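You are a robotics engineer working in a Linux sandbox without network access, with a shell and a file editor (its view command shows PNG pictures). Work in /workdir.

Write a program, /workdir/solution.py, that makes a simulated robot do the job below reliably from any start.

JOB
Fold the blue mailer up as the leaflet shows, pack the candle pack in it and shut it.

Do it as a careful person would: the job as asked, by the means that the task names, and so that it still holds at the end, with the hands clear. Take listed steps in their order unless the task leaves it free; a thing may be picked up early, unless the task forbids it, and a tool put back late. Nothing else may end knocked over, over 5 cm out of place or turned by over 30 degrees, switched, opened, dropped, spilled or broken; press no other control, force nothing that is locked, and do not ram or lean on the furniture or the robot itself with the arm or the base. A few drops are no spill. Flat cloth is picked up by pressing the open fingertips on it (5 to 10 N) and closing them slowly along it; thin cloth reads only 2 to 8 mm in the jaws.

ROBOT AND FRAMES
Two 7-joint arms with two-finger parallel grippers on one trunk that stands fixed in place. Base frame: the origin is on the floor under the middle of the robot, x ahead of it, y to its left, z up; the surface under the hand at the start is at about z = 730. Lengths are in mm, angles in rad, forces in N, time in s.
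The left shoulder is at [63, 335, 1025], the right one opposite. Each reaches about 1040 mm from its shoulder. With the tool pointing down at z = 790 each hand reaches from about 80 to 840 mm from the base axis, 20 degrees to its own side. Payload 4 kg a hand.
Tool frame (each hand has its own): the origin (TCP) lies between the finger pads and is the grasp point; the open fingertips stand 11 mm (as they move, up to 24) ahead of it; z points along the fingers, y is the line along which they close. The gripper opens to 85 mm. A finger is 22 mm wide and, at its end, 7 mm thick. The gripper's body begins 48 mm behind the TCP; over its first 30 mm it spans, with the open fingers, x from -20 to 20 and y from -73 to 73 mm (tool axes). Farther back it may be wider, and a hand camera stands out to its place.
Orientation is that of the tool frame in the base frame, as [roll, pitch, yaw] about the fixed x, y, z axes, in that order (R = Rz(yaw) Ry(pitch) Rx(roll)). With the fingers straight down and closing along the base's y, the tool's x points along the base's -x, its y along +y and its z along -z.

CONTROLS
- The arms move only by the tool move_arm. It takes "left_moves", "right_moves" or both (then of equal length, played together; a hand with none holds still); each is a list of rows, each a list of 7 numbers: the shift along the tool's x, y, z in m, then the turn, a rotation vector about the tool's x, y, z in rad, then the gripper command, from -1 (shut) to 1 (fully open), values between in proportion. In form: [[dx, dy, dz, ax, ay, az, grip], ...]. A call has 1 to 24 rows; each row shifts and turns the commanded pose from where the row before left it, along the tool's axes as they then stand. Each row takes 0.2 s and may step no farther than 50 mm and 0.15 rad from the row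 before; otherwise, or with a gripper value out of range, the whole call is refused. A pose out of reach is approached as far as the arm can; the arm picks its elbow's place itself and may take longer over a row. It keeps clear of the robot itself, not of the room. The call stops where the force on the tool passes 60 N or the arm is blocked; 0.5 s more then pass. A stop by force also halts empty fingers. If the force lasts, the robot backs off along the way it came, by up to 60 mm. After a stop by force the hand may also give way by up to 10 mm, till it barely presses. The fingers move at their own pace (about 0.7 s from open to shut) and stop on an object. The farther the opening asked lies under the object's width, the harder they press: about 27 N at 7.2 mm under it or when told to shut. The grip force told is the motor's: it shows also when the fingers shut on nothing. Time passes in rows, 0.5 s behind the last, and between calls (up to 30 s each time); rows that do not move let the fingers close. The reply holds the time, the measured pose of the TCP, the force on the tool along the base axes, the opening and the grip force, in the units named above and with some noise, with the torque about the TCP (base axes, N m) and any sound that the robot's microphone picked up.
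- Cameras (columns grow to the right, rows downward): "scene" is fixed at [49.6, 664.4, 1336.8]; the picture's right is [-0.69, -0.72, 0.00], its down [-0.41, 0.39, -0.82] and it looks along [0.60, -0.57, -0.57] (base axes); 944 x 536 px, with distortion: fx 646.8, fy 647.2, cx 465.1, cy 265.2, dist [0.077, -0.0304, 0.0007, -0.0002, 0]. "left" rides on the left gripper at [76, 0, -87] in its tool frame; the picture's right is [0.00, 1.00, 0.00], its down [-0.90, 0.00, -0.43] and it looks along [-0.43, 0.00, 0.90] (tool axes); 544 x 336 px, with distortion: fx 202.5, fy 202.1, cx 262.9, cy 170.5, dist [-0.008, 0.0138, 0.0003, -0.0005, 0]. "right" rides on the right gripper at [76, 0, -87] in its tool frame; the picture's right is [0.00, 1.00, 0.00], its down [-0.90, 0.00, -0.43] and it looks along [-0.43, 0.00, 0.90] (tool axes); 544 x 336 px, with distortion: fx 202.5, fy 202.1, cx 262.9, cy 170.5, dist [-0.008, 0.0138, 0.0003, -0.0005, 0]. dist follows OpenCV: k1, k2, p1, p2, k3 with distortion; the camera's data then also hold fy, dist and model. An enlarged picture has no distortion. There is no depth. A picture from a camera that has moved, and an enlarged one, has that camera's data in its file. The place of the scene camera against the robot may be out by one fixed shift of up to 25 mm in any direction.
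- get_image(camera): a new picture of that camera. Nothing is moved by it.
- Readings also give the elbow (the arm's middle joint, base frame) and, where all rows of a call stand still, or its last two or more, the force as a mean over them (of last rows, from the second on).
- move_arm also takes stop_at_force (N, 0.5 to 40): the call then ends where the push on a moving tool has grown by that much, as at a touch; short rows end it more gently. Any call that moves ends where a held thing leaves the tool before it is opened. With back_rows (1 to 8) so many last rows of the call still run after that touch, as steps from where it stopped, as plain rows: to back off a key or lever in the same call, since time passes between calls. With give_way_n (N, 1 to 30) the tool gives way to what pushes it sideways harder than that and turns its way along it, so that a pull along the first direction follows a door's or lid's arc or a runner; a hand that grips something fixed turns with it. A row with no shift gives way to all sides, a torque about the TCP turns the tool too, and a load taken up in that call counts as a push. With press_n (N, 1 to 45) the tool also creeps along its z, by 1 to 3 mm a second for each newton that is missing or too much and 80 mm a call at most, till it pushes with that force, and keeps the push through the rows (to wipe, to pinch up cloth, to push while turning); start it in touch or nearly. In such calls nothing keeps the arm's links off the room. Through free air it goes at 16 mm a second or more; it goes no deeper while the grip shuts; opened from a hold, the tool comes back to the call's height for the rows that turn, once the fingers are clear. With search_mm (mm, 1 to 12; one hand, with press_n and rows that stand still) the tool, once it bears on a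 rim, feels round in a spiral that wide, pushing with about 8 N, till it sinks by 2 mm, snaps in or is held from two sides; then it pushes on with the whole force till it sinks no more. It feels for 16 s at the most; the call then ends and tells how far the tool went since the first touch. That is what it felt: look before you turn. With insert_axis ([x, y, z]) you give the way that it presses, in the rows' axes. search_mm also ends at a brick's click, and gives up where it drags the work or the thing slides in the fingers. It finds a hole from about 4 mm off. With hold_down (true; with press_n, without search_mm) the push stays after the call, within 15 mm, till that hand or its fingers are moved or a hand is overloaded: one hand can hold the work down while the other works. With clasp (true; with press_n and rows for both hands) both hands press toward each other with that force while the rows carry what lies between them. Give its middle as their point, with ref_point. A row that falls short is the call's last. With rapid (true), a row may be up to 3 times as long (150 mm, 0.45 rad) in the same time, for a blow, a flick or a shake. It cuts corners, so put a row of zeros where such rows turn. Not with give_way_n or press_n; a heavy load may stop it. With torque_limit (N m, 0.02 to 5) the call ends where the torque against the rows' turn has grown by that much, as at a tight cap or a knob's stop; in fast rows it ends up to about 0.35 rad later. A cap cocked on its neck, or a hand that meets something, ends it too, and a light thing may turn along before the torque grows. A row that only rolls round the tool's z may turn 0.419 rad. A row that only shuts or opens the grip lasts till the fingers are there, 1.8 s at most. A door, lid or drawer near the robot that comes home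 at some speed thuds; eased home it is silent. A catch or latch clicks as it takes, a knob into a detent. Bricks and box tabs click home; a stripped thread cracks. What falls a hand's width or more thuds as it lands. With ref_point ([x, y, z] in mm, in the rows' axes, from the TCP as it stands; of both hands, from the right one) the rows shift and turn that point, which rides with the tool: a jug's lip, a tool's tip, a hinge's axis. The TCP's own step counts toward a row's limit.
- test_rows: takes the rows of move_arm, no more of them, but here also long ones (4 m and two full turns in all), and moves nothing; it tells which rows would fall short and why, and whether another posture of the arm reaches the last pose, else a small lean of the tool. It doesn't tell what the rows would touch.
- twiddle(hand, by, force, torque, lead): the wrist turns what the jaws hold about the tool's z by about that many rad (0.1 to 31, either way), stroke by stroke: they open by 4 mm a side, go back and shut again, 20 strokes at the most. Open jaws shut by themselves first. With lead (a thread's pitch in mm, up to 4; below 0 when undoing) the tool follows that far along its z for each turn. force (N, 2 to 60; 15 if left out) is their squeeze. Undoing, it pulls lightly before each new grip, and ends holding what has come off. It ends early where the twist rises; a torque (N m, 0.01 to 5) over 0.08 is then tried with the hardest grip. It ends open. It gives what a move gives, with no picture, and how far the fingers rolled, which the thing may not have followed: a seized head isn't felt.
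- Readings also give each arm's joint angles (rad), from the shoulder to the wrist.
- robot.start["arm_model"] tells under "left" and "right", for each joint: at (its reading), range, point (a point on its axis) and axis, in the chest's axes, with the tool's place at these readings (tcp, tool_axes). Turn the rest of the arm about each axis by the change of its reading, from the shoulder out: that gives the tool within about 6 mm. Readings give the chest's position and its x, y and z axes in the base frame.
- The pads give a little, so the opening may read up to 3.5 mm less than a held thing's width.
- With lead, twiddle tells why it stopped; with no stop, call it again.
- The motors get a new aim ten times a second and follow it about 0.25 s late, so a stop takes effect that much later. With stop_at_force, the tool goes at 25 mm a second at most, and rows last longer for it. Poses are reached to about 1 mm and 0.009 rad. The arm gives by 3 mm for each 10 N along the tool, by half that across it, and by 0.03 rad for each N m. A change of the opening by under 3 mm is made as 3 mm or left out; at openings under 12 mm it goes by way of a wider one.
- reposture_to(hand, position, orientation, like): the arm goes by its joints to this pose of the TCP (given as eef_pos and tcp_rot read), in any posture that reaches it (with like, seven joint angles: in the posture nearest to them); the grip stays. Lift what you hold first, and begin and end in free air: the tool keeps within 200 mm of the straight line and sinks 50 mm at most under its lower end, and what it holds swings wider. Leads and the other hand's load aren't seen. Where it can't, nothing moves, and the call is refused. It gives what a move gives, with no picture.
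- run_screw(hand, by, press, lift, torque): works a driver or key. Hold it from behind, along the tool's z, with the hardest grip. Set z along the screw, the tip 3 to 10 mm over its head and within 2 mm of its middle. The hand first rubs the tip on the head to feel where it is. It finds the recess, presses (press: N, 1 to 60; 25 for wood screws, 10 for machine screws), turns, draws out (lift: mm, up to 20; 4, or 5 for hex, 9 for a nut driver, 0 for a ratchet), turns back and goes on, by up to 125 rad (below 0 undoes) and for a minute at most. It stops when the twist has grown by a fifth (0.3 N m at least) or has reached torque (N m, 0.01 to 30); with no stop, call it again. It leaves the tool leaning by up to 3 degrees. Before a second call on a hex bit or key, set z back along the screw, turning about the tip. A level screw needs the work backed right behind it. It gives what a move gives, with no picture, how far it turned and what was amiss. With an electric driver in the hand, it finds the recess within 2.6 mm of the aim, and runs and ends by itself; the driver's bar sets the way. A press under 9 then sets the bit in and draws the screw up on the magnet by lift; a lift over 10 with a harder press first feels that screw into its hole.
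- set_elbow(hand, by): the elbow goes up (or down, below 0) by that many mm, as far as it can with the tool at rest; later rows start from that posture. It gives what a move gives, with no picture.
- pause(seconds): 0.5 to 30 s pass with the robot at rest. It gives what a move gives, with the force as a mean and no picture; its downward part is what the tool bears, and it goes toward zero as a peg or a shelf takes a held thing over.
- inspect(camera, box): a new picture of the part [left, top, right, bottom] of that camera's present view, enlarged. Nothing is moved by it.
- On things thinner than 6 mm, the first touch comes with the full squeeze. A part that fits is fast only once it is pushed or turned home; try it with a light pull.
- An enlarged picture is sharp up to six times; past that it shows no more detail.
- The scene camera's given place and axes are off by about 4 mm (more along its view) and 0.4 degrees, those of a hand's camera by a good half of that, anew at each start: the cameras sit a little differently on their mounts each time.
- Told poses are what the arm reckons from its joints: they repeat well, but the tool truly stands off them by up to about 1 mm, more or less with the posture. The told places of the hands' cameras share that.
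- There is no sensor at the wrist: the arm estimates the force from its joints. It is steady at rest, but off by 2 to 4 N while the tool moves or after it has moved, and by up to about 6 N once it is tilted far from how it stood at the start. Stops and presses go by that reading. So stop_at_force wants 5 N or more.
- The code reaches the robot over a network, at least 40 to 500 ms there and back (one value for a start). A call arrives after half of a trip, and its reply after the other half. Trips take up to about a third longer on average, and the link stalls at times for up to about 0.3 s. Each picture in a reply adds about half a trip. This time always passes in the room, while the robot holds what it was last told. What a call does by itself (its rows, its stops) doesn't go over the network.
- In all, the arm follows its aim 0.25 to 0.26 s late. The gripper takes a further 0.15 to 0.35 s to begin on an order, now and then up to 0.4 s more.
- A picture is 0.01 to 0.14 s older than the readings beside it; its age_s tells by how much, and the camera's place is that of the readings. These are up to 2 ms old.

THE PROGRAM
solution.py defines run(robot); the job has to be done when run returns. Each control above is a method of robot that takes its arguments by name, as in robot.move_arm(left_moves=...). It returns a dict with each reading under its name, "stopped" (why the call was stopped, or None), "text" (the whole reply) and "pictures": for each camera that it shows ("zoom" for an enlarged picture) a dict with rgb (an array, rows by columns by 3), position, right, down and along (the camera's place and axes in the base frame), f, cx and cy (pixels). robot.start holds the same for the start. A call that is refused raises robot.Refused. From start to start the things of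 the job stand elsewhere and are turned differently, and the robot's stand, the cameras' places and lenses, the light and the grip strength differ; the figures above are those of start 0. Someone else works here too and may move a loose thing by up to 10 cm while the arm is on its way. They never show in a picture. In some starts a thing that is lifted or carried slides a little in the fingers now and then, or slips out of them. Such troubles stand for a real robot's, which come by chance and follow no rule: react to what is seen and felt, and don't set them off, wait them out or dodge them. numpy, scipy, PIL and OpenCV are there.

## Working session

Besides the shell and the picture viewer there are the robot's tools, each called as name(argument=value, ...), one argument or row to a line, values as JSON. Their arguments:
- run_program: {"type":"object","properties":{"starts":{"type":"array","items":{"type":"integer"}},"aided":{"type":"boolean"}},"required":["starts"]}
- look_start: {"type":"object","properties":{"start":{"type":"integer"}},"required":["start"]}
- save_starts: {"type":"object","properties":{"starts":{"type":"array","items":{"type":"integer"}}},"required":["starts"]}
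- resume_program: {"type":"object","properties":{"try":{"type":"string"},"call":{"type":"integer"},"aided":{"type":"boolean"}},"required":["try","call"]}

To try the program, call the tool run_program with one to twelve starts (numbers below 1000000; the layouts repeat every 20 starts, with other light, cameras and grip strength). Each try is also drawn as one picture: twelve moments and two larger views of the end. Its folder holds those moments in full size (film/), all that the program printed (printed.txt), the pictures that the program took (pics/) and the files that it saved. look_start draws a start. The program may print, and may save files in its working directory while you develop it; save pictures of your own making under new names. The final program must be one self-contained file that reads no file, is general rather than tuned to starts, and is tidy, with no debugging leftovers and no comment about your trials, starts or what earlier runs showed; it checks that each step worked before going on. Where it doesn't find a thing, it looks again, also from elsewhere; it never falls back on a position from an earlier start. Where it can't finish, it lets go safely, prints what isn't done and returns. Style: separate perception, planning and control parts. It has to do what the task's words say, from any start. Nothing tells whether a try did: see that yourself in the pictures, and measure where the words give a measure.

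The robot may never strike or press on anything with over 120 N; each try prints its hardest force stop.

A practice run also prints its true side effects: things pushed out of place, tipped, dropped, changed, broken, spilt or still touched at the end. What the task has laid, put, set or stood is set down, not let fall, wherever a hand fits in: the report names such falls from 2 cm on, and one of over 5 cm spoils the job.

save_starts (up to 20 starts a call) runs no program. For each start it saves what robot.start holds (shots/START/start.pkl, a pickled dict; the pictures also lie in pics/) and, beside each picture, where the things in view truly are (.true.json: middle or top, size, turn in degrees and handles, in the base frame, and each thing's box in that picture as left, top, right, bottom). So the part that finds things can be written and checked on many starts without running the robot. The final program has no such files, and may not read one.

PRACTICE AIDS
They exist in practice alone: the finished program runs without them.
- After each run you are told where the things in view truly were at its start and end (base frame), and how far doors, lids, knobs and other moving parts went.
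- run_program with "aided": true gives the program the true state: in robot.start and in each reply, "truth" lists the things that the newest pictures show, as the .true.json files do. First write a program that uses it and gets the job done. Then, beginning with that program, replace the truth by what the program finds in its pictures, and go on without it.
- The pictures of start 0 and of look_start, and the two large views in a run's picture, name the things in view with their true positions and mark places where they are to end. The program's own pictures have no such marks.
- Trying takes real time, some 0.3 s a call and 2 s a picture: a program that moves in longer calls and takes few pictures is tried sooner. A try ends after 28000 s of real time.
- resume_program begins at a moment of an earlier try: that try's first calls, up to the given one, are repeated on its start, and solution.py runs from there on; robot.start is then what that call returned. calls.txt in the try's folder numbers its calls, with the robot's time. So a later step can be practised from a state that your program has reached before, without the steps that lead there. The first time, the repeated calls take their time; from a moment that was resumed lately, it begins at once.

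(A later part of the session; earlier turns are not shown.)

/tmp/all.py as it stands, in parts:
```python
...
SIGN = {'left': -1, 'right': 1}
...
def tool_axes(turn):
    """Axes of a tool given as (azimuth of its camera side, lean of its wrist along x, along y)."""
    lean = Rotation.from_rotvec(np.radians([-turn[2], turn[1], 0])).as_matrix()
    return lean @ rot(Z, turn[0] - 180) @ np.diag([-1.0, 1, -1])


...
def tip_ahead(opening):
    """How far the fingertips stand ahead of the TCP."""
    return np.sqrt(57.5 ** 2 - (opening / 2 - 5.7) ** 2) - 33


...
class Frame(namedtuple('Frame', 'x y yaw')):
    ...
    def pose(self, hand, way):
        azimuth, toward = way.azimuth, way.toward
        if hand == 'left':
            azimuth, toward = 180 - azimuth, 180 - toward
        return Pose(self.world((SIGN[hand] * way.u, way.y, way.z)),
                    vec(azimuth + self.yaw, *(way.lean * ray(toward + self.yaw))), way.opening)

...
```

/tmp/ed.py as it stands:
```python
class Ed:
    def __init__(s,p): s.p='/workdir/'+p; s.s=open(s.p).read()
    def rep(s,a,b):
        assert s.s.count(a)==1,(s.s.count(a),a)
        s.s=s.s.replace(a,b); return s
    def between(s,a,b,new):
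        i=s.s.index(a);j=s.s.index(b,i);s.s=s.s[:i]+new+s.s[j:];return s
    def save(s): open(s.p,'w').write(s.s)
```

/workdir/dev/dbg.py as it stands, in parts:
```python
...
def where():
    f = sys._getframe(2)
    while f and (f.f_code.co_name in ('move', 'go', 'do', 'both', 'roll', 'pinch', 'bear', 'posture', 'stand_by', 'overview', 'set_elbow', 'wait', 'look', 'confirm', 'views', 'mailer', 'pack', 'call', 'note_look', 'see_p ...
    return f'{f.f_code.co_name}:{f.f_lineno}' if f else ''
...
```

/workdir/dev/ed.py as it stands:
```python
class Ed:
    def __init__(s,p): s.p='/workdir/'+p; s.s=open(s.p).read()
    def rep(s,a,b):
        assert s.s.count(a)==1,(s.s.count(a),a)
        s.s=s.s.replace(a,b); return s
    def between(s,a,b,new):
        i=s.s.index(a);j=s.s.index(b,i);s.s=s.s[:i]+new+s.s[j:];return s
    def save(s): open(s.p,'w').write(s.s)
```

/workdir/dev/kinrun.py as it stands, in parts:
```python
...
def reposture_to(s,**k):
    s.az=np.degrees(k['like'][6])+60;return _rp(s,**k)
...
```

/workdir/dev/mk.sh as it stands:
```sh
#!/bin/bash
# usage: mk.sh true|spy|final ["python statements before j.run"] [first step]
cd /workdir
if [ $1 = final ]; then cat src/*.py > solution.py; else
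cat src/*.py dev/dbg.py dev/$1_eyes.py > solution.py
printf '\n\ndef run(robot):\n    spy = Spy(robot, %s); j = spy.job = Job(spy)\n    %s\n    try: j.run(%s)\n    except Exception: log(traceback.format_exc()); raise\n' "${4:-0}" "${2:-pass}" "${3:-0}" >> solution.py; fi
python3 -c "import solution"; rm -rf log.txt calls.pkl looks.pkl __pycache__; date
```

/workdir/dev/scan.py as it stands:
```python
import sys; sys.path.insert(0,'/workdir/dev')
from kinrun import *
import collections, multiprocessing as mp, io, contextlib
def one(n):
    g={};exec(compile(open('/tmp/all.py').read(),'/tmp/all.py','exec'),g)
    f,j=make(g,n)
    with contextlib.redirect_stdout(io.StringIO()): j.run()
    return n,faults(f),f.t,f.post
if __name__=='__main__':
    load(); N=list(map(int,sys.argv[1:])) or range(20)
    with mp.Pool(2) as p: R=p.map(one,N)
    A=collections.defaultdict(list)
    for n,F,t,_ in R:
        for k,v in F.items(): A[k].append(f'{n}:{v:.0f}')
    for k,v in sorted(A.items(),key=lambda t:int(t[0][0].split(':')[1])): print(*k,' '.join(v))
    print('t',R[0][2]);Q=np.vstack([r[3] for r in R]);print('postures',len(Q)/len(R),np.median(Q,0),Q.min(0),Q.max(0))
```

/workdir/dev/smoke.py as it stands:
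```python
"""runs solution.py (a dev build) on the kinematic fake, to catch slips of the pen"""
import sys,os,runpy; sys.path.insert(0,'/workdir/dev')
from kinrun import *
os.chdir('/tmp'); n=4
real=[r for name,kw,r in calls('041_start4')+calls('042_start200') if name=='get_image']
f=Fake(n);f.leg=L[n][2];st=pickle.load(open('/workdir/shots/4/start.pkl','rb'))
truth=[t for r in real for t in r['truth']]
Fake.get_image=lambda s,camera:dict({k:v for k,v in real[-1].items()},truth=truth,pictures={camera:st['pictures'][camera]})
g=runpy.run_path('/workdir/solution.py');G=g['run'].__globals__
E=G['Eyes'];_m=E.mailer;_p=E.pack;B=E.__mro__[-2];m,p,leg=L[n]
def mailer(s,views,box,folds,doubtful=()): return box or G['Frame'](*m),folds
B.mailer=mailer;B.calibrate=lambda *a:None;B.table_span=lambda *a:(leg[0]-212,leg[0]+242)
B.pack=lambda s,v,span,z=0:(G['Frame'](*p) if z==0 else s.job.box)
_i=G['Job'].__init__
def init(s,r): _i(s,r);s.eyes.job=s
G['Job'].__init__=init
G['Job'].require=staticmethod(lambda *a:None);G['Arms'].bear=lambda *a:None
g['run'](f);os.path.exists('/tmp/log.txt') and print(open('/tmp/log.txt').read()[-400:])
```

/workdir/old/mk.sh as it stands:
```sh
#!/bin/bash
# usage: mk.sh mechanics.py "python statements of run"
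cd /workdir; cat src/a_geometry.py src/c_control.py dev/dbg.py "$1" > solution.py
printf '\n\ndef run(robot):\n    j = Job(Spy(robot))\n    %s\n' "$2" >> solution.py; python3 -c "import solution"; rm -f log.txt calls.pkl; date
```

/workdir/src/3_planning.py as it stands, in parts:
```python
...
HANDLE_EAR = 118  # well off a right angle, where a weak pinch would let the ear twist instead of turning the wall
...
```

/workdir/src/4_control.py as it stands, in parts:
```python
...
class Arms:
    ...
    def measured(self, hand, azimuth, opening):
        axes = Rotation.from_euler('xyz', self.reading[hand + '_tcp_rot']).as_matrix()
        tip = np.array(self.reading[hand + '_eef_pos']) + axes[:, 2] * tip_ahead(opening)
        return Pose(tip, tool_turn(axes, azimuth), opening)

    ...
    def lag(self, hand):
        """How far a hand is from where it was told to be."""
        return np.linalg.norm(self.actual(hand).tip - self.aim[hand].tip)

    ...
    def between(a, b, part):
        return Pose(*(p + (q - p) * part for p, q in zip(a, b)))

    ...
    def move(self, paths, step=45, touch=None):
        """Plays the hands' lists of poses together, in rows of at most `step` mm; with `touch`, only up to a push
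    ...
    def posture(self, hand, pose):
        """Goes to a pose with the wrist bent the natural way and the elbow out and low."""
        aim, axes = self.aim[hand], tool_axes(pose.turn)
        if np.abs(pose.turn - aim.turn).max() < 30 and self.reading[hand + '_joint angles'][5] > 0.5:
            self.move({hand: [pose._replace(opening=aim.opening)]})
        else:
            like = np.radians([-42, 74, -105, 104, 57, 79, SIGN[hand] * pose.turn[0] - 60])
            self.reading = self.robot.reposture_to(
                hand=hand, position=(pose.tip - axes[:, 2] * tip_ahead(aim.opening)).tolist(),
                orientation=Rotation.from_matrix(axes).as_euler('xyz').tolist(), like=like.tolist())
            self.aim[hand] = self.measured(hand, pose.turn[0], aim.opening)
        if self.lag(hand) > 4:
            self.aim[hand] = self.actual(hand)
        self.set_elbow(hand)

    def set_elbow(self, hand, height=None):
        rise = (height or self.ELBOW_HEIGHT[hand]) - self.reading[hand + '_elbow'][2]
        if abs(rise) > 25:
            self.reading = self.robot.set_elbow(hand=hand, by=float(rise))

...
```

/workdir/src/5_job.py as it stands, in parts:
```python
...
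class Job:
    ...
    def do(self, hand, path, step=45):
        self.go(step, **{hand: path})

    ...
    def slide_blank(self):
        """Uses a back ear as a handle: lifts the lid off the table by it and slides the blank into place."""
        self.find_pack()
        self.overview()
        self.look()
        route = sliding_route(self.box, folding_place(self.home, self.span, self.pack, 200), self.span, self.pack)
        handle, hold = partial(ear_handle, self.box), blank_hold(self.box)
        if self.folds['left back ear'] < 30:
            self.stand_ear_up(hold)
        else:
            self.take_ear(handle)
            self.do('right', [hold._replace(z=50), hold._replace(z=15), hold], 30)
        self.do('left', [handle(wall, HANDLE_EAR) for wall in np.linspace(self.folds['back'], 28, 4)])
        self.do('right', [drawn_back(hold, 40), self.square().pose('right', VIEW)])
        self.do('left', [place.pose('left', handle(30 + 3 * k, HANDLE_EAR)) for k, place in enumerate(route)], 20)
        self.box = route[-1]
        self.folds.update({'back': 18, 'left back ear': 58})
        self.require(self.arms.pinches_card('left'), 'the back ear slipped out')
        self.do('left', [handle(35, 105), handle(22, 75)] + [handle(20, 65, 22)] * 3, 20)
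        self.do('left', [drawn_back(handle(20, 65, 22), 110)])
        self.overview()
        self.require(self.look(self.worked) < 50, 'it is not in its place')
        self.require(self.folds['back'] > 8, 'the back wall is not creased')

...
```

```bash
cd /workdir/dev && cat kinrun.py; python3 scan.py 2>&1 | cut -c1-200; cat model.py | head -60
```

```text
"""runs the job on the kinematic fake for the 20 layouts"""
import sys,types,glob,inspect; sys.path.insert(0,'/workdir/dev')
from fake import *
import fake
np.set_printoptions(precision=0,suppress=True,linewidth=170)
L=pickle.load(open('/workdir/dev/layouts.pkl','rb'))
def load():
    g={};src=''.join(open(f).read() for f in sorted(glob.glob('/workdir/src/*.py')));open('/tmp/all.py','w').write(src);exec(compile(src,'/tmp/all.py','exec'),g);return g
def set_elbow(s,hand,by):
    q=s.q[hand];x,R,J,P=fkj(hand,q);goal=P[3][2]+by/1000
    for i in range(150):
        _,_,J,P=fkj(hand,q);n=np.linalg.svd(J)[2][-1];d=(fkj(hand,q+1e-3*n)[3][3][2]-P[3][2])*1e3;e=goal-P[3][2]
        if abs(e)<.002 or abs(d)<.02: break
        q=step(hand,q+n*np.clip(e/d,-.08,.08),x,R,np.ones(7),it=2)
    s.q[hand]=q;s.t+=2;s.post=getattr(s,'post',[])+[np.r_[np.degrees(q[:6]),np.degrees(q[6])-s.az,by]];return s.read()
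Fake.set_elbow=set_elbow
_rp=Fake.reposture_to
def reposture_to(s,**k):
    s.az=np.degrees(k['like'][6])+60;return _rp(s,**k)
Fake.reposture_to=reposture_to
_mv=Fake.move_arm
def move_arm(s,**k):
    fr=([f for f in inspect.stack(0) if f.filename=="/tmp/all.py" and f.function not in('move','go','do','both','roll','pinch','bear','run','posture','stand_by','overview')] or inspect.stack(0))[0]
    s.tag=f'{fr.function}:{fr.lineno}';r=_mv(s,**k);r['text']='click';return r
Fake.move_arm=move_arm
def make(g,n):
    F=g['Frame'];m,p,leg=L[n]
    class Eyes:
        def __init__(s,r): s.inside=False
        def views(s,hands=(0,1)): return list(hands)
        def calibrate(s,*a): pass
        def table_span(s,*a): return leg[0]-212,leg[0]+242
        def pack(s,view,span,z=0): return F(*p) if z==0 else j.box
        def mailer(s,views,box,folds,*a): return box or F(*m),folds
    g['Eyes']=Eyes;f=Fake(n);f.leg=leg;j=g['Job'](f);j.require=lambda *a:None;j.arms.bear=lambda *a:None
    return f,j
def faults(f):
    out={}
    for tag,h,T,gap in f.rec:
        sg=1 if h=='left' else -1;m=np.abs(T).max(0)
        for k,v in (('q6-',5-T[:,5].min()),('q6+',m[5]-110),('q5',m[4]-140),('q7',m[6]-165),('q4+',m[3]-140),('q4-',22-T[:,3].min()),('q2',m[1]-112),('elz',870-T[:,9].min()),('elhi',T[:,9].max()-(1290 if h=='left' else 1500)),('leg',35-T[:,14].min()),('leaf',25-T[:,15].min()),('elzR',(980-T[:,9].min())*(h=='right')),('ely',40-(sg*T[:,8]).min()),('miss',m[10]-1),('gap',100-gap)):
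            if v>0: out[tag,h[0],k]=max(out.get((tag,h[0],k),0),v)
    return out
if __name__=='__main__':
    import collections
    g=load();A=collections.defaultdict(list)
    for n in map(int,sys.argv[1:]) if sys.argv[1:] else range(20):
        f,j=make(g,n);j.run();print(n,'t=%.0f'%f.t,'calls',len(f.rec),end=' ')
        for k,v in faults(f).items(): A[k].append(f'{n}:{v:.0f}')
    for k,v in sorted(A.items(),key=lambda t:int(t[0][0].split(':')[1])): print(*k,' '.join(v))
survey:1040 l q6+ 19:1
slide_blank:1058 l q6+ 0:4 1:5 2:8 4:7 5:6 6:4 7:6 8:5 9:5 10:7 11:5 12:1 13:4 14:5 15:7 16:4 17:6 18:4 19:2
slide_blank:1060 l q6+ 2:4 3:15 4:1 5:2 6:0 10:1 11:1 12:0 14:1 19:11
slide_blank:1064 l q6+ 3:4 19:5
stand_ear_up:1077 r elzR 5:2
take_ear:1089 l leaf 18:13
take_ear:1091 l leaf 1:2 14:2 18:13
take_ear:1092 l leaf 1:2 14:2 18:13
raise_back:1097 l leaf 18:1
turn_ears:1146 r elzR 1:2 8:8 9:5 11:11 12:2 16:2 18:13 19:18
turn_ears:1146 l leaf 1:18 14:1
turn_ears:1146 l q6+ 8:0
turn_ears:1146 r leaf 14:1
turn_ears:1147 r leg 0:10 2:0 7:8
turn_ears:1147 r elzR 0:5 1:4 3:3 4:3 6:2 7:6 8:10 9:11 11:12 12:8 13:6 15:5 16:9 17:4 18:14 19:19
turn_ears:1147 l leaf 1:6
crease_side:1182 r leg 0:2
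crease_side:1183 r leg 0:6 2:5
straighten_back:1205 l q4- 2:1
tuck_side:1214 r leg 0:0
bring_pack:1251 r leg 2:20 8:14 12:3 13:15
bring_pack:1256 r leg 2:20 8:14 12:3 13:15
bring_pack:1256 r leaf 14:6
crease_flap:1280 r q5 0:24 1:25 2:25 3:25 4:25 5:26 6:25 7:20 8:23 9:20 10:25 11:22 12:23 13:22 14:25 15:24 16:20 17:24 18:23 19:20
crease_flap:1282 r q5 0:13 1:15 2:14 3:15 4:14 5:15 6:15 7:10 8:13 9:10 10:14 11:12 12:13 13:12 14:14 15:13 16:11 17:14 18:12 19:10
enter_wings:1328 l q4+ 7:3 9:3 11:0 13:0 16:3 18:1 19:3
meet_flap:1336 l q4+ 7:3 9:2 11:0 13:0 16:2 18:1 19:3
enter_flap:1345 r leg 0:5 7:5 12:4
enter_flap:1345 r leaf 1:10 14:10 18:10
enter_flap:1348 r leaf 1:10 14:10 18:10
t 512.1999999999998
postures 19.9 [ -44.   70. -102.   99.   51.   82.  -45.   28.] [ -79.   60. -118.   32.   34.   30. -174. -168.] [  8.  85. -57. 131.  91. 111.  41. 174.]
import numpy as np, cv2
from scipy.spatial.transform import Rotation as Ro
np.set_printoptions(precision=1,suppress=True,linewidth=160)
def rot(ax,deg): return Ro.from_rotvec(np.radians(deg)*np.array(ax,float)/np.linalg.norm(ax)).as_matrix()
def V(*a): return np.array(a,float)
X,Y,Z=np.eye(3)
D0=np.diag([-1.,1,-1])
def cs(a): return np.cos(np.radians(a)),np.sin(np.radians(a))
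def ahead(w): return 11+np.sqrt(57.5**2-(w/2-5.7)**2)-44
def tool(az,lean=0,lean_az=0):
    c,s=cs(lean_az); return V(az,lean*c,lean*s)
def mat(o): return Ro.from_rotvec(np.radians(V(-o[2],o[1],0))).as_matrix()@rot(Z,o[0]-180)@D0
def sym(p): return p+[(-x,y) for x,y in p[::-1]]
def symy(p): return p+[(x,-y) for x,y in p[::-1]]
P={'base':(None,(0,0),(1,0),sym([(95.6,-56.5),(95.6,56.5)])),
 'fw':('base',(0,-56.5),(0,-1),sym([(93,-111),(93,-56.5)])),
 'bw':('base',(0,56.5),(0,1),sym([(93,56.5),(93,111.6)])),
 'lid':('bw',(0,111.6),(0,1),sym([(88,111.6),(88,221.2)])),
 'tf':('lid',(0,221.2),(0,1),sym([(82.5,221.2),(82.5,255),(66,271)]))}
for n,k in (('l',-1),('r',1)):
    m=lambda p,j=1:[(k*x,j*y) for x,y in p]
    ear=[(92.4,59.5),(145.5,59.5),(145.5,95),(121,108),(92.4,110)]
    P[n+'fe']=('fw',(k*92.4,0),(k,0),m(ear,-1));P[n+'be']=('bw',(k*92.4,0),(k,0),m(ear))
    P[n+'ow']=('base',(k*95.6,0),(k,0),m(symy([(95.6,57),(151,57)])))
    P[n+'wt']=(n+'ow',(k*151,0),(k,0),m(symy([(151,53.5),(157.6,53.5)])))
    P[n+'iw']=(n+'wt',(k*157.6,0),(k,0),m(symy([(157.6,53),(211.5,51)])))
    P[n+'lw']=('lid',(k*84.6,0),(k,0),m([(84.6,116),(88,116),(108,126),(125,143),(135,163),(135,201),(88,217),(84.6,217)]))
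def frames(A):
    F={'base':(np.eye(3),np.zeros(3))}
    for n,(par,h,d,o) in P.items():
        if par:
            R0,t0=F[par];R=rot(np.cross(V(*d,0),Z),A.get(n,0));h=V(*h,1.5);F[n]=(R0@R,R0@(h-R@h)+t0)
    return F
def box(x,y,z,s=6):
    g=[np.linspace(a,b,max(2,int((b-a)/s)+1)) for a,b in (x,y,z)];p=np.stack(np.meshgrid(*g,indexing='ij'),-1)
    m=np.ones(p.shape[:3],bool);m[1:-1,1:-1,1:-1]=0;return p[m]
from functools import lru_cache
@lru_cache(None)
def gripper(w):
    """points in the tool frame, origin between the fingertips"""
    al=np.arctan2(37.76,43.04)-np.arcsin((w/2-4.7)/57.26);c,s=np.cos(al),np.sin(al);R=np.array([[c,-s],[s,c]])
    P1=V(12.7,61.4)+R@V(37.76,43.04);P2=V(30.6,54.9)+R@V(37.6,43.3);P3=V(30.6,54.9)+R@V(31.5,-3.76);tip=P1[1]+45
    out=[box((-11,11),(w/2,w/2+7),(tip-37,tip),3),box((-8,8),(w/2+7,w/2+11),(tip-37,tip-7),5)]
    for a,b,hx in ((V(12.7,61.4),P1,19.5),(P1,P2,13.5),(P2,P3,13.5),(P3,V(30.6,54.9),10)):
        for t in np.linspace(0,1,13):
            q=a+(b-a)*t;out.append(np.array([(x,q[0]+5.5*np.cos(u),q[1]+5.5*np.sin(u)) for x in np.linspace(-hx,hx,4) for u in np.arange(0,6.2,1.57)]))
    g=np.vstack(out);g=np.vstack([g,g*V(1,-1,1)])
    cyl=np.array([(r*np.cos(u),r*np.sin(u),z) for z,r in [(z,39) for z in range(-20,56,10)]+[(z,45) for z in range(-150,-20,20)] for u in np.arange(0,6.28,.3)])
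    g=np.vstack([g,cyl,box((-25,25),(-40,40),(55,75),10),box((68,102),(-14,14),(14,52),9),box((-58,-35),(-15,15),(8,48),9),box((40,76),(-45,45),(-32,0),10)])
    return g-V(0,0,tip)
def pdist(q,poly):
    a=np.array(poly,float);b=np.roll(a,-1,0);e=b-a;d=q[:,None,:2]-a
    t=np.clip((d*e).sum(-1)/(e*e).sum(-1),0,1);D=np.linalg.norm(d-t[...,None]*e,axis=-1).min(1)
    cr=e[:,0]*d[...,1]-e[:,1]*d[...,0];ins=(cr>=0).all(1)|(cr<=0).all(1)
    return np.where(ins,-D,D)
def pts(tip,o,w=0,skip=0):
    g=gripper(w);g=g[g[:,2]<=-skip+1e-6];return np.array(tip,float)+g@mat(o).T
def clear(tip,o,w,A,skip=0,ignore=()):
    """clearance per panel; negative = how deep the gripper reaches through the panel (from its nearest edge)"""
    g=pts(tip,o,w,skip);out={'table':g[:,2].min()}
```

```bash
cd /workdir/dev && for v in 62 110; do sed -i "s/^HANDLE_EAR = [0-9]*/HANDLE_EAR = $v/" ../src/3_planning.py; echo ear $v; python3 scan.py 2>&1 | grep -E "slide_blank|stand_ear" | cut -c1-200; done; grep -n "" /tmp/all.py | sed -n '1058,1064p'
```

```text
ear 62
slide_blank:1058 l q6+ 3:5 19:5
slide_blank:1058 l q4+ 3:12 6:4 11:2 14:0 19:17
slide_blank:1060 l q6+ 3:5 19:4
slide_blank:1060 l q4+ 3:7 6:1 11:1 19:12
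slide_blank:1064 l q6+ 1:1 14:1
stand_ear_up:1077 r elzR 5:2
ear 110
slide_blank:1058 l q6+ 0:1 1:0 2:2 4:2 5:0 7:2 8:0 9:2 10:1 13:0 14:0 15:2 16:0 17:2
slide_blank:1060 l q6+ 3:12 19:7
stand_ear_up:1077 r elzR 5:2
1058:        self.do('left', [handle(wall, HANDLE_EAR) for wall in np.linspace(self.folds['back'], 28, 4)])
1059:        self.do('right', [drawn_back(hold, 40), self.square().pose('right', VIEW)])
1060:        self.do('left', [place.pose('left', handle(30 + 3 * k, HANDLE_EAR)) for k, place in enumerate(route)], 20)
1061:        self.box = route[-1]
1062:        self.folds.update({'back': 18, 'left back ear': 58})
1063:        self.require(self.arms.pinches_card('left'), 'the back ear slipped out')
1064:        self.do('left', [handle(35, 105), handle(22, 75)] + [handle(20, 65, 22)] * 3, 20)
```

```bash
cd /workdir/dev && python3 - <<'E'
from ed import Ed
e=Ed('src/5_job.py')
e.rep("[handle(wall, HANDLE_EAR) for wall in","[handle(wall, 111) for wall in")
e.rep("""        self.do('left', [place.pose('left', handle(30 + 3 * k, HANDLE_EAR)) for k, place in enumerate(route)], 20)
""","""        grips = map(handle, range(30, 46, 3), (100, 90, 90, 80, 70, 62))
        self.do('left', [place.pose('left', grip) for place, grip in zip(route, grips)], 20)
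""")
e.rep("[handle(35, 105), handle(22, 75)] + [handle(20, 65, 22)] * 3, 20)","[handle(35, 62), handle(22, 62)] + [handle(20, 65, 22)] * 3, 20)")
e.rep('''lifts the lid off the table by it and slides the blank into place."""''','''lifts the lid off the table by it and slides the blank into place.
        The ear is kept off a right angle while it turns the wall, as it would twist in a weak pinch there."""''')
e.save()
Ed('src/3_planning.py').rep("HANDLE_EAR = 110  # well off a right angle, where a weak pinch would let the ear twist instead of turning the wall\n","").save()
e=Ed('src/4_control.py')
e.between("        aim, axes = self.aim[hand], tool_axes(pose.turn)\n","        if self.lag(hand) > 4:","""        aim, pose = self.aim[hand], pose._replace(opening=self.aim[hand].opening)
        is_near = np.abs(pose.turn - aim.turn).max() < 30 and self.reading[hand + '_joint angles'][5] > 0.5
        if is_near or not self.swing(hand, pose):
            self.move({hand: [pose]})
""")
e.rep("    def set_elbow(self","""    def swing(self, hand, pose):
        \"\"\"Has the arm find its own way to a pose, joint by joint; tells whether there was one.\"\"\"
        axes, like = tool_axes(pose.turn), np.radians([-42, 74, -105, 104, 57, 79, SIGN[hand] * pose.turn[0] - 60])
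        try:
            self.reading = self.robot.reposture_to(
                hand=hand, position=(pose.tip - axes[:, 2] * tip_ahead(pose.opening)).tolist(),
                orientation=Rotation.from_matrix(axes).as_euler('xyz').tolist(), like=like.tolist())
        except self.robot.Refused:
            return False
        self.aim[hand] = self.measured(hand, pose.turn[0], pose.opening)
        return True

    def set_elbow(self""").save()
E
sed -i "s/'set_elbow', 'wait'/'set_elbow', 'swing', 'wait'/" dbg.py
python3 scan.py 2>&1 | grep -E "slide_blank|stand_ear|take_ear|raise_back" | cut -c1-200; sed -n '/def posture/,/def swing/p' ../src/4_control.py
```

```text
slide_blank:1065 l q6+ 0:1 1:1 2:2 4:3 5:1 6:0 7:2 8:1 9:2 10:2 11:0 13:1 14:1 15:3 16:1 17:2 18:0
slide_blank:1068 l q6+ 3:4 19:2
stand_ear_up:1085 r elzR 5:2
take_ear:1097 l leaf 18:13
take_ear:1099 l leaf 1:2 14:2 18:13
take_ear:1100 l leaf 1:2 14:2 18:13
raise_back:1105 l leaf 18:1
    def posture(self, hand, pose):
        """Goes to a pose with the wrist bent the natural way and the elbow out and low."""
        aim, pose = self.aim[hand], pose._replace(opening=self.aim[hand].opening)
        is_near = np.abs(pose.turn - aim.turn).max() < 30 and self.reading[hand + '_joint angles'][5] > 0.5
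        if is_near or not self.swing(hand, pose):
            self.move({hand: [pose]})
        if self.lag(hand) > 4:
            self.aim[hand] = self.actual(hand)
        self.set_elbow(hand)

    def swing(self, hand, pose):
```

```bash
cd /workdir && dev/mk.sh spy && python3 dev/smoke.py 2>&1 | tail -2
```

```text
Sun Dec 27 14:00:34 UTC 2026
PRINT The mailer is folded, packed and shut.
```

run_program(
  starts=[1001,11019,216,4004],
  aided=true,
)

```text
start 1001: the program ran to its end; ended at 505 s after 297 calls; force stops 0; side effects: none; picture: runs/047_start1001/film.png
truly, at the start (base frame, mm): blue mailer middle [354.0, 77.0, 731.0], turned -82.0 degrees; candle pack middle [544.0, -182.0, 748.0], turned 122.0 degrees; blue mailer inside top [358.0, 77.0, 733.0], turned -82.0 degrees; cooker leg middle [500.0, -315.0, 798.0], turned -90.0 degrees; cooker leg middle [455.0, -315.0, 798.0], turned -90.0 degrees; cooker leg middle [545.0, -315.0, 798.0], turned -90.0 degrees; cooker leg middle [410.0, -315.0, 798.0], turned -90.0 degrees; blue mailer left outer wall middle [338.0, 199.0, 731.0], turned to -0.0 degrees (shut 90.0, open 0.0); blue mailer back wall middle [438.0, 88.0, 731.0], turned to -0.0 degrees (shut 90.0, open 0.0); blue mailer right inner wall middle [379.0, -106.0, 731.0], turned to 0.0 degrees (shut 90.0, open 0.0); blue mailer left back ear middle [420.0, 204.0, 731.0], turned to 0.0 degrees (shut 90.0, open 0.0); blue mailer front wall middle [271.0, 66.0, 731.0], turned to 0.0 degrees (shut 90.0, open 0.0); blue mailer left wall top middle [334.0, 230.0, 731.0], turned to 0.0 degrees (shut 90.0, open 0.0); blue mailer left front ear middle [257.0, 182.0, 731.0], turned to -0.0 degrees (shut 90.0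, open 0.0); blue mailer right wall top middle [375.0, -76.0, 731.0], turned to 0.0 degrees (shut 90.0, open 0.0); blue mailer left inner wall middle [329.0, 260.0, 731.0], turned to 0.0 degrees (shut 90.0, open 0.0)
truly, at the end (base frame, mm): blue mailer middle [489.0, 136.0, 732.0], turned -90.0 degrees; candle pack middle [544.0, -182.0, 748.0], turned 122.0 degrees; blue mailer inside top [493.0, 136.0, 734.0], turned -90.0 degrees; blue mailer right lid wing middle [580.0, 33.0, 824.0], turned to 11.3 degrees (shut 90.0, open 0.0); blue mailer left lid wing middle [583.0, 241.0, 822.0], turned to 0.0 degrees (shut 90.0, open 0.0); link bar middle [462.0, 413.0, 748.0], turned -90.0 degrees; blue mailer right front ear middle [420.0, 22.0, 759.0], turned to -30.7 degrees (shut 90.0, open 0.0); link bar middle [462.0, 453.0, 748.0], turned -90.0 degrees; slat clip middle [492.0, 503.0, 781.0], turned -90.0 degrees; blue mailer left front ear middle [419.0, 250.0, 757.0], turned to -31.1 degrees (shut 90.0, open 0.0); blue mailer right inner wall middle [489.0, -49.0, 734.0], turned to 0.0 degrees (shut 90.0, open 0.0); blue mailer left inner wall middle [488.0, 321.0, 733.0], turned to 1.0 degrees (shut 90.0, open 0.0); blue mailer right wall top middle [489.0, -18.0, 733.0], turned to -0.0 degrees (shut 90.0, open 0.0); blue mailer tuck flap middle [578.0, 137.0, 901.0], turned to -1.2 degrees (shut 90.0, open 0.0); blue mailer left wall top middle [488.0, 290.0, 732.0], turned to 0.9 degrees (shut 90.0, open 0.0); blue mailer right outer wall middle [489.0, 12.0, 733.0], turned to 0.1 degrees (shut 90.0, open 0.0)
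truly, parts that move: blue mailer left outer wall turns from 90 (shut) to 0 (open) degrees: -0 at the start, -0 to 2.2 on the way, 0.7 at the end; blue mailer back wall turns from 90 (shut) to 0 (open) degrees: -0 at the start, -0 to 146.5 on the way, 39.6 at the end; blue mailer right inner wall turns from 90 (shut) to 0 (open) degrees: 0 at the start, 0 to 0.1 on the way, 0 at the end; blue mailer left back ear turns from 90 (shut) to 0 (open) degrees: 0 at the start, -27.8 to 111.1 on the way, 5.4 at the end; blue mailer front wall turns from 90 (shut) to 0 (open) degrees: 0 at the start, -0.1 to 154.2 on the way, 89.6 at the end; blue mailer left wall top turns from 90 (shut) to 0 (open) degrees: 0 at the start, 0 to 3.9 on the way, 0.9 at the end; blue mailer left front ear turns from 90 (shut) to 0 (open) degrees: -0 at the start, -57.1 to 2 on the way, -31.1 at the end; blue mailer right wall top turns from 90 (shut) to 0 (open) degrees: 0 at the start, 0 to 0.1 on the way, -0 at the end
Could not slide the blank into reach: it is not in its place
Could not slide the blank into reach: it is not in its place
Could not raise the front wall: the mailer has moved
Could not turn in the right ears: the mailer is not in sight
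Could not turn in the right ears: the mailer is not in sight
Could not turn in the right ears: the mailer is not in sight
Could not turn in the right ears: the mailer is not in sight
Not done: turn in the right ears; turn in the left ears; roll in the left side; roll in the right side; put th

start 11019: the program ran to its end; ended at 230 s after 120 calls; force stops 0; side effects: none; picture: runs/047_start11019/film.png
truly, at the start (base frame, mm): blue mailer middle [505.0, 204.0, 731.0], turned 8.0 degrees; candle pack middle [581.0, -12.0, 748.0], turned 10.0 degrees; blue mailer inside top [505.0, 208.0, 733.0], turned 8.0 degrees; blue mailer right lid wing middle [585.0, 385.0, 731.0], turned to 0.0 degrees (shut 90.0, open 0.0); blue mailer lid middle [482.0, 369.0, 731.0], turned to -0.0 degrees (shut 90.0, open 0.0); blue mailer right back ear middle [610.0, 302.0, 731.0], turned to 0.0 degrees (shut 90.0, open 0.0); link bar middle [562.0, 513.0, 748.0], turned -90.0 degrees; blue mailer tuck flap middle [471.0, 447.0, 731.0], turned to -0.0 degrees (shut 90.0, open 0.0); blue mailer back wall middle [493.0, 287.0, 731.0], turned to -0.0 degrees (shut 90.0, open 0.0); link bar middle [562.0, 553.0, 748.0], turned -90.0 degrees; blue mailer right outer wall middle [628.0, 221.0, 731.0], turned to -0.0 degrees (shut 90.0, open 0.0); slat clip middle [592.0, 603.0, 781.0], turned -90.0 degrees; slat clip middle [532.0, 603.0, 781.0], turned -90.0 degrees; blue mailer right wall top middle [658.0, 226.0, 731.0], turned to 0.0 degrees (shut 90.0, open 0.0); blue mailer left lid wing middle [378.0, 355.0, 731.0], turned to 0.0 degrees (shut 90.0, open 0.0); blue mailer right inner wall middle [688.0, 230.0, 731.0], turned to 0.0 degrees (shut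 90.0, open 0.0)
truly, at the end (base frame, mm): blue mailer middle [419.0, 215.0, 732.0], turned -104.0 degrees; candle pack middle [581.0, -12.0, 748.0], turned 10.0 degrees; blue mailer inside top [423.0, 214.0, 733.0], turned -104.0 degrees; blue mailer right inner wall middle [375.0, 36.0, 733.0], turned to 0.1 degrees (shut 90.0, open 0.0); blue mailer left inner wall middle [463.0, 395.0, 732.0], turned to -0.0 degrees (shut 90.0, open 0.0); blue mailer left front ear middle [366.0, 349.0, 732.0], turned to 0.6 degrees (shut 90.0, open 0.0); blue mailer right wall top middle [382.0, 65.0, 732.0], turned to 0.2 degrees (shut 90.0, open 0.0); blue mailer left wall top middle [456.0, 365.0, 732.0], turned to -0.0 degrees (shut 90.0, open 0.0); blue mailer left outer wall middle [448.0, 335.0, 732.0], turned to 0.2 degrees (shut 90.0, open 0.0); blue mailer right outer wall middle [390.0, 95.0, 732.0], turned to 0.8 degrees (shut 90.0, open 0.0); blue mailer right back ear middle [471.0, 82.0, 736.0], turned to 0.9 degrees (shut 90.0, open 0.0); slat clip middle [472.0, 603.0, 781.0], turned -90.0 degrees; blue mailer left back ear middle [521.0, 297.0, 757.0], turned to 63.7 degrees (shut 90.0, open 0.0); blue mailer right front ear middle [311.0, 121.0, 732.0], turned to 0.7 degrees (shut 90.0, open 0.0); link bar middle [562.0, 513.0, 748.0], turned -90.0 degrees; blue mailer right lid wing middle [556.0, 74.0, 747.0], turned to 0.4 degrees (shut 90.0, open 0.0)
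truly, parts that move: blue mailer right lid wing turns from 90 (shut) to 0 (open) degrees: 0 at the start, 0 to 0.5 on the way, 0.4 at the end; blue mailer lid turns from 90 (shut) to 0 (open) degrees: -0 at the start, -0.6 to 0.2 on the way, -0.3 at the end; blue mailer right back ear turns from 90 (shut) to 0 (open) degrees: 0 at the start, 0 to 3.1 on the way, 0.9 at the end; blue mailer tuck flap turns from 90 (shut) to 0 (open) degrees: -0 at the start, -0 to 1.1 on the way, 1.1 at the end; blue mailer back wall turns from 90 (shut) to 0 (open) degrees: -0 at the start, -0.2 to 25.8 on the way, 8.1 at the end; blue mailer right outer wall turns from 90 (shut) to 0 (open) degrees: -0 at the start, -0 to 4.7 on the way, 0.8 at the end; blue mailer right wall top turns from 90 (shut) to 0 (open) degrees: 0 at the start, 0 to 0.2 on the way, 0.2 at the end; blue mailer left lid wing turns from 90 (shut) to 0 (open) degrees: 0 at the start, 0 to 0.1 on the way, 0.1 at the end
Could not slide the blank into reach: it is not in its place
Could not raise the back wall: out of reach
The left hand was held up while leaving: out of reach
Could not raise the back wall: out of reach
The left hand was held up while leaving: out of reach
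Could not raise the back wall: out of reach
The left hand was held up while leaving: out of reach
Could not raise the back wall: out of reach
The left hand was held up while leaving: out of reach
Not done: raise the back wall; raise the front wall; turn in the right ears; turn in the left ears; roll in th

start 216: the program ran to its end; ended at 547 s after 297 calls; force stops 0; side effects: none; picture: runs/047_start216/film.png
truly, at the start (base frame, mm): blue mailer middle [391.0, 165.0, 731.0], turned -96.0 degrees; candle pack middle [570.0, -129.0, 748.0], turned 64.0 degrees; blue mailer inside top [395.0, 164.0, 733.0], turned -96.0 degrees; link bar middle [512.0, 463.0, 748.0], turned -90.0 degrees; blue mailer left back ear middle [486.0, 272.0, 731.0], turned to 0.0 degrees (shut 90.0, open 0.0); blue mailer left lid wing middle [569.0, 250.0, 731.0], turned to 0.0 degrees (shut 90.0, open 0.0); link bar middle [512.0, 503.0, 748.0], turned -90.0 degrees; blue mailer left inner wall middle [412.0, 348.0, 731.0], turned to 0.0 degrees (shut 90.0, open 0.0); blue mailer left wall top middle [408.0, 318.0, 731.0], turned to 0.0 degrees (shut 90.0, open 0.0); slat clip middle [542.0, 553.0, 781.0], turned -90.0 degrees; blue mailer left outer wall middle [405.0, 287.0, 731.0], turned to -0.0 degrees (shut 90.0, open 0.0); slat clip middle [482.0, 553.0, 781.0], turned -90.0 degrees; slat clip middle [422.0, 553.0, 781.0], turned -90.0 degrees; louvre handle middle [604.0, 593.0, 776.0], turned 90.0 degrees; blue mailer lid middle [557.0, 146.0, 731.0], turned to -0.0 degrees (shut 90.0, open 0.0); blue mailer back wall middle [475.0, 155.0, 731.0], turned to -0.0 degrees (shut 90.0, open 0.0)
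truly, at the end (base frame, mm): cooker leg middle [550.0, -265.0, 798.0], turned -90.0 degrees; cooker leg middle [505.0, -265.0, 798.0], turned -90.0 degrees; cooker leg middle [595.0, -265.0, 798.0], turned -90.0 degrees; cooker leg middle [460.0, -265.0, 798.0], turned -90.0 degrees; blue mailer right wall top middle [567.0, -16.0, 787.0], turned to 88.7 degrees (shut 90.0, open 0.0); blue mailer left wall top middle [571.0, 169.0, 787.0], turned to 90.2 degrees (shut 90.0, open 0.0); blue mailer right outer wall middle [567.0, -20.0, 759.0], turned to 89.5 degrees (shut 90.0, open 0.0); blue mailer left outer wall middle [571.0, 172.0, 759.0], turned to 89.5 degrees (shut 90.0, open 0.0); blue mailer right lid wing middle [567.0, -9.0, 764.0], turned to 88.8 degrees (shut 90.0, open 0.0); blue mailer left lid wing middle [571.0, 161.0, 764.0], turned to 88.8 degrees (shut 90.0, open 0.0); blue mailer right inner wall middle [567.0, -13.0, 760.0], turned to 90.5 degrees (shut 90.0, open 0.0); blue mailer left inner wall middle [571.0, 165.0, 759.0], turned to 89.0 degrees (shut 90.0, open 0.0); link bar middle [512.0, 463.0, 748.0], turned -90.0 degrees; blue mailer lid middle [570.0, 76.0, 784.0], turned to 91.2 degrees (shut 90.0, open 0.0); link bar middle [512.0, 503.0, 748.0], turned -90.0 degrees; blue mailer front wall middle [512.0, 78.0, 759.0], turned to 89.2 degrees (shut 90.0, open 0.0)
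truly, parts that move: blue mailer left back ear turns from 90 (shut) to 0 (open) degrees: 0 at the start, -29.6 to 159.4 on the way, 89.5 at the end; blue mailer left lid wing turns from 90 (shut) to 0 (open) degrees: 0 at the start, -8.1 to 96 on the way, 88.8 at the end; blue mailer left inner wall turns from 90 (shut) to 0 (open) degrees: 0 at the start, 0 to 101 on the way, 89 at the end; blue mailer left wall top turns from 90 (shut) to 0 (open) degrees: 0 at the start, 0 to 98.3 on the way, 90.2 at the end; blue mailer left outer wall turns from 90 (shut) to 0 (open) degrees: -0 at the start, -0 to 89.9 on the way, 89.5 at the end; blue mailer lid turns from 90 (shut) to 0 (open) degrees: -0 at the start, -4.3 to 91.2 on the way, 91.2 at the end; blue mailer back wall turns from 90 (shut) to 0 (open) degrees: -0 at the start, -0 to 147.2 on the way, 91.2 at the end; blue mailer left front ear turns from 90 (shut) to 0 (open) degrees: -0 at the start, -42.9 to 168.8 on the way, 89.5 at the end
The mailer is folded, packed and shut.

start 4004: the program ran to its end; ended at 616 s after 295 calls; force stops 0; side effects: none; picture: runs/047_start4004/film.png
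truly, at the start (base frame, mm): blue mailer middle [478.0, 100.0, 731.0], turned -66.0 degrees; candle pack middle [644.0, -190.0, 748.0], turned -6.0 degrees; blue mailer inside top [482.0, 102.0, 733.0], turned -66.0 degrees; link bar middle [562.0, 413.0, 748.0], turned -90.0 degrees; link bar middle [562.0, 453.0, 748.0], turned -90.0 degrees; blue mailer left lid wing middle [589.0, 264.0, 731.0], turned to 0.0 degrees (shut 90.0, open 0.0); slat clip middle [532.0, 503.0, 781.0], turned -90.0 degrees; blue mailer left back ear middle [506.0, 241.0, 731.0], turned to 0.0 degrees (shut 90.0, open 0.0); slat clip middle [592.0, 503.0, 781.0], turned -90.0 degrees; cooker leg middle [510.0, -315.0, 798.0], turned -90.0 degrees; slat clip middle [472.0, 503.0, 781.0], turned -90.0 degrees; cooker leg middle [555.0, -315.0, 798.0], turned -90.0 degrees; cooker leg middle [600.0, -315.0, 798.0], turned -90.0 degrees; blue mailer left inner wall middle [403.0, 269.0, 731.0], turned to 0.0 degrees (shut 90.0, open 0.0); blue mailer left wall top middle [416.0, 241.0, 731.0], turned to 0.0 degrees (shut 90.0, open 0.0); blue mailer left outer wall middle [428.0, 213.0, 731.0], turned to -0.0 degrees (shut 90.0, open 0.0)
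truly, at the end (base frame, mm): cooker leg middle [510.0, -315.0, 798.0], turned -90.0 degrees; cooker leg middle [555.0, -315.0, 798.0], turned -90.0 degrees; cooker leg middle [600.0, -315.0, 798.0], turned -90.0 degrees; blue mailer left wall top middle [550.0, 102.0, 787.0], turned to 87.4 degrees (shut 90.0, open 0.0); blue mailer right wall top middle [548.0, -84.0, 786.0], turned to 92.3 degrees (shut 90.0, open 0.0); cooker leg middle [645.0, -315.0, 798.0], turned -90.0 degrees; blue mailer left outer wall middle [550.0, 105.0, 759.0], turned to 89.5 degrees (shut 90.0, open 0.0); blue mailer right outer wall middle [548.0, -87.0, 759.0], turned to 89.5 degrees (shut 90.0, open 0.0); blue mailer left lid wing middle [550.0, 94.0, 764.0], turned to 88.8 degrees (shut 90.0, open 0.0); blue mailer right lid wing middle [548.0, -76.0, 764.0], turned to 88.8 degrees (shut 90.0, open 0.0); blue mailer left inner wall middle [550.0, 98.0, 760.0], turned to 91.9 degrees (shut 90.0, open 0.0); blue mailer right inner wall middle [548.0, -80.0, 759.0], turned to 86.9 degrees (shut 90.0, open 0.0); wick knob middle [427.0, -355.0, 739.0], turned 90.0 degrees; link bar middle [562.0, 413.0, 748.0], turned -90.0 degrees; blue mailer lid middle [550.0, 9.0, 784.0], turned to 91.3 degrees (shut 90.0, open 0.0); blue mailer front wall middle [492.0, 10.0, 759.0], turned to 89.3 degrees (shut 90.0, open 0.0)
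truly, parts that move: blue mailer left lid wing turns from 90 (shut) to 0 (open) degrees: 0 at the start, -9.3 to 94.9 on the way, 88.8 at the end; blue mailer left back ear turns from 90 (shut) to 0 (open) degrees: 0 at the start, -29.3 to 161.1 on the way, 89.5 at the end; blue mailer left inner wall turns from 90 (shut) to 0 (open) degrees: 0 at the start, 0 to 109.7 on the way, 91.9 at the end; blue mailer left wall top turns from 90 (shut) to 0 (open) degrees: 0 at the start, 0 to 98.6 on the way, 87.4 at the end; blue mailer left outer wall turns from 90 (shut) to 0 (open) degrees: -0 at the start, -0 to 90.1 on the way, 89.5 at the end; blue mailer left front ear turns from 90 (shut) to 0 (open) degrees: -0 at the start, -37.4 to 169.6 on the way, 89.5 at the end; blue mailer back wall turns from 90 (shut) to 0 (open) degrees: -0 at the start, -0 to 148.6 on the way, 91.2 at the end; blue mailer right front ear turns from 90 (shut) to 0 (open) degrees: -0 at the start, -37.4 to 170.5 on the way, 89.5 at the end
The mailer is folded, packed and shut.
```

```bash
cd /workdir; grep -v " set_ " runs/047_start1001/log.txt | grep -E "slide_blank|stand_ear|PRINT|take_ear|raise_back" | sed 's/q\[[^]]*\]//g' | cut -c1-190 | head -75
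```

```text
[18] slide_blank:1056  t=31 L(212,-2,190) F(1,-1,2)  
[20] slide_blank:1056  t=34 R(204,-57,190) F(1,0,2)  
   look slide_blank:1057 [354.   77.6 -82.3] moved [-1.7  1.4  0.1] q0.94 0.3s err[-0.7  0.1  0.1] 
[24] stand_ear_up:1082 repo t=42 L(112,80,152) F(1,-2,0)  
[26] stand_ear_up:1083  t=47 L(112,80,63) F(1,-0,2) w84.7  R(31,26,50) F(1,-0,0)  
   look stand_ear_up:1084 [353.7  76.9 -82.3] moved [ 0.6 -0.4 -0. ] q0.88 0.2s err[-0.1 -0.3  0. ] 
[29] stand_ear_up:1085  t=48 R(30,26,8) F(5,-8,27)  
   look stand_ear_up:1086 [353.8  77.  -82.3] moved [-0.   0.1 -0. ] q0.88 0.3s err[ 0.  -0.3 -0.1] 
[32] stand_ear_up:1087  t=51 L(102,80,1) F(7,-2,4) w85.0  
[33] stand_ear_up:1088  t=54 L(107,80,4) F(2,-1,3) w84.7  -> lbe=13
[34] stand_ear_up:1089  t=57 L(54,79,39) F(2,-0,-1) w84.7  -> bm=(0,1,1|0,0) lbe=86
[35] stand_ear_up:1090  t=58 L(52,80,23) F(1,-0,0) w85.0  -> lbe=88
[36] stand_ear_up:1091  t=60 L(92,80,22) F(-1,-2,1) w3.0  -> lbe=90
[37] slide_blank:1065  t=62 L(85,72,30) F(3,16,0) w4.8  -> bm=(0,1,3|0,1) bw=19 lbe=108 rfe=1 row=1
[38] slide_blank:1066  t=67 R(204,-57,189) F(0,-1,2)  -> bm=(3,2,3|3,1) bw=18 fw=1 lbe=110 row=0
[39] slide_blank:1068  t=69 L(120,163,32) F(-1,-1,1) w3.3  -> bm=(-46,66,3|-18,2) bw=23 fw=2 lbe=68
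[40] slide_blank:1072  t=71 L(101,73,27) F(1,-0,1) w21.8  -> bm=(-17,-40,1|-10,0) bw=9 fw=1 lbe=62 lid=5 tf=1
[41] slide_blank:1073  t=72 L(147,66,128) F(-0,-1,0) w21.8  
[42] slide_blank:1074 repo t=77 L(210,-30,189) F(-1,-0,0) w21.8  
[44] slide_blank:1074  t=80 R(211,-30,190) F(0,-0,1)  
   look slide_blank:1075 [400.1 133.9 -99.5] moved [-18.2 -39.9  -9.5] q0.84 5.3s back=12 lbe=62 err[-0.7 -0.1  0. ] 
PRINT Could not slide the blank into reach: it is not in its place
[59] slide_blank:1056  t=102 L(202,-64,191) F(-0,-1,2) w38.5  
[61] slide_blank:1056  t=106 R(212,6,190) F(1,-1,1) w15.9  
   look slide_blank:1057 [400.  133.6 -99.5] moved [0.3 0.  0. ] q0.84 0.3s err[-0.4 -0.1  0. ] 
[65] take_ear:1096 repo t=112 L(161,86,140) F(-0,-2,1) w38.5  
[66] take_ear:1097  t=113 L(132,81,82) F(-0,-0,1) w28.5  
   look take_ear:1098 [400.2 134.  -99.4] moved [-0.4  0.1  0.1] q0.87 0.3s err[-0.7 -0.   0.1] 
[69] take_ear:1099  t=114 L(102,77,24) F(1,-2,-0) w28.5  
[70] take_ear:1100  t=116 L(102,76,25) F(-1,-2,1) w3.3  -> bm=(-1,-1,1|-1,0) lid=4
[71] slide_blank:1064  t=119 R(29,26,7) F(4,-2,20) w3.0  -> bm=(-1,-1,1|-2,0)
[72] slide_blank:1065  t=122 L(85,69,30) F(-3,-1,1) w4.1  -> bm=(-2,-2,1|-1,0) bw=22 lbe=110 lid=3
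[73] slide_blank:1066  t=123 R(65,4,51) F(-1,0,1)  stopped in row 3 (right hand): the held thing left the tool; the commanded pose is now the measured one -> bm=(1,1,2|1,0)
[74] slide_blank:1066  t=126 L(84,68,30) F(-0,-1,3) w3.3  R(212,4,190) F(1,0,2)  -> bm=(2,1,1|1,0)
[75] slide_blank:1068  t=129 L(99,84,32) F(-1,0,2) w3.3  -> bm=(2,17,2|0,1) bw=26 lbe=67
[76] slide_blank:1072  t=131 L(101,73,27) F(1,-2,-1) w21.8  -> bm=(-14,-35,2|-9,0) bw=10 lbe=64 lid=4 tf=2
[77] slide_blank:1073  t=132 L(147,66,128) F(0,-0,-0) w21.8  
[78] slide_blank:1074 repo t=137 L(210,-30,190) F(0,-1,-0) w21.8  
[79] slide_blank:1074  t=137 R(210,-31,190) F(1,1,2)  
   look slide_blank:1075 [405.1 130.7 -99.3] moved [-15.  -34.9  -9.3] q0.84 5.9s back=13 lbe=64 err[-0.3 -0.5  0.1] 
PRINT Could not slide the blank into reach: it is not in its place
[92] slide_blank:1056  t=158 L(203,-64,190) F(-1,-2,1) w38.1  
[93] slide_blank:1056  t=160 R(212,4,191) F(1,0,1) w15.5  
   look slide_blank:1057 [405.2 130.6 -99.3] moved [ 0.2  0.1 -0. ] q0.85 0.3s err[-0.3 -0.3  0.1] 
[97] take_ear:1096 repo t=166 L(156,82,143) F(-0,-2,1) w38.1  
[98] take_ear:1097  t=168 L(129,79,84) F(-1,-1,1) w28.1  
   look take_ear:1098 [405.2 130.7 -99.2] moved [-0.1 -0.1  0.1] q0.86 0.3s err[-0.5 -0.3  0.2] 
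[101] take_ear:1099  t=169 L(102,75,25) F(-1,-0,1) w28.1  
[102] take_ear:1100  t=171 L(102,76,26) F(-2,-1,3) w3.3  -> bm=(-1,0,1|-1,0)
[103] slide_blank:1064  t=174 R(29,25,8) F(6,-3,25)  -> bm=(-2,-1,1|-1,0)
[104] slide_blank:1065  t=177 L(85,69,30) F(0,1,-0) w3.7  -> bw=24 lbe=111
[105] slide_blank:1066  t=180 R(213,4,189) F(1,-0,2)  -> bm=(-1,1,1|0,0) lid=3 tf=1
[106] slide_blank:1068  t=182 L(102,80,32) F(0,-0,1) w3.3  -> bm=(1,15,2|1,0) bw=29 lbe=67
[107] slide_blank:1072  t=185 L(102,73,27) F(0,-2,1) w21.8  -> bm=(-13,-28,2|-7,0) bw=11 lbe=64 lfe=1 lid=5 tf=2
[108] slide_blank:1073  t=186 L(147,66,128) F(-1,-2,0) w21.8  
[109] slide_blank:1074 repo t=191 L(210,-30,190) F(-1,-1,1) w21.8  -> rfe=0
[110] slide_blank:1074  t=192 R(211,-30,190) F(2,-1,1)  
   look slide_blank:1075 [411.5 129.8 -97.5] moved [-14.1 -28.5  -7.5] q0.81 3.2s back=14 lbe=64 err[-0.8 -0.2  0. ] 
[113] take_ear:1096 repo t=198 L(145,130,136) F(0,-2,2) w21.8  
[115] take_ear:1097  t=202 L(124,102,80) F(0,-2,2) w28.1  
   look take_ear:1098 [412.  129.4 -97.4] moved [0.3 0.6 0.1] q0.85 0.3s err[-0.5  0.3  0.1] 
[118] take_ear:1099  t=204 L(102,75,25) F(-0,-1,1) w28.1  
[119] take_ear:1100  t=206 L(102,75,25) F(-1,-2,2) w3.3  -> bm=(-1,-1,1|-2,0) lbe=65 lid=4
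[120] raise_back:1105  t=208 L(105,56,31) F(-1,-0,3) w3.3  -> bm=(-5,-7,2|-4,0) bw=51 lbe=57 lid=3 tf=1
[122] raise_back:1107  t=214 L(113,44,22) F(1,-2,1) w3.3  -> bm=(-4,-11,2|-5,1) bw=134 lbe=-13 liw=1 lwt=1
[123] raise_back:1108  t=215 L(112,41,23) F(-2,2,5) w5.5  -> bm=(-3,-12,3|-5,1) bw=143 lbe=-23
[124] raise_back:1111 paus t=246 -> bm=(-4,-15,6|-6,2) bw=146 lbe=-28 lfe=2 low=2
[125] raise_back:1112  t=249 L(114,52,25) F(0,-1,3) w3.0  -> bm=(3,4,18|2,7) bw=93 lbe=7 lfe=1 liw=2 lwt=4
[126] raise_back:1113  t=250 L(114,52,25) F(-2,-1,1) w30.0  -> bm=(3,4,2|2,0) bw=88 lbe=6 liw=1 low=1 lwt=1
[127] raise_back:1114  t=252 L(211,-31,190) F(-1,-1,0)  -> rbe=-12
   look raise_back:1115 [416.  126.4 -95. ] moved [2.5 4.3 2.4] q0.88 3.7s back=89 lbe=3 rbe=-14 err[-0.3  0.   0. ] 
PRINT Could not raise the front wall: the mailer has moved
PRINT Could not turn in the right ears: the mailer is not in sight
PRINT Could not turn in the right ears: the mailer is not in sight
PRINT Could not turn in the right ears: the mailer is not in sight
```

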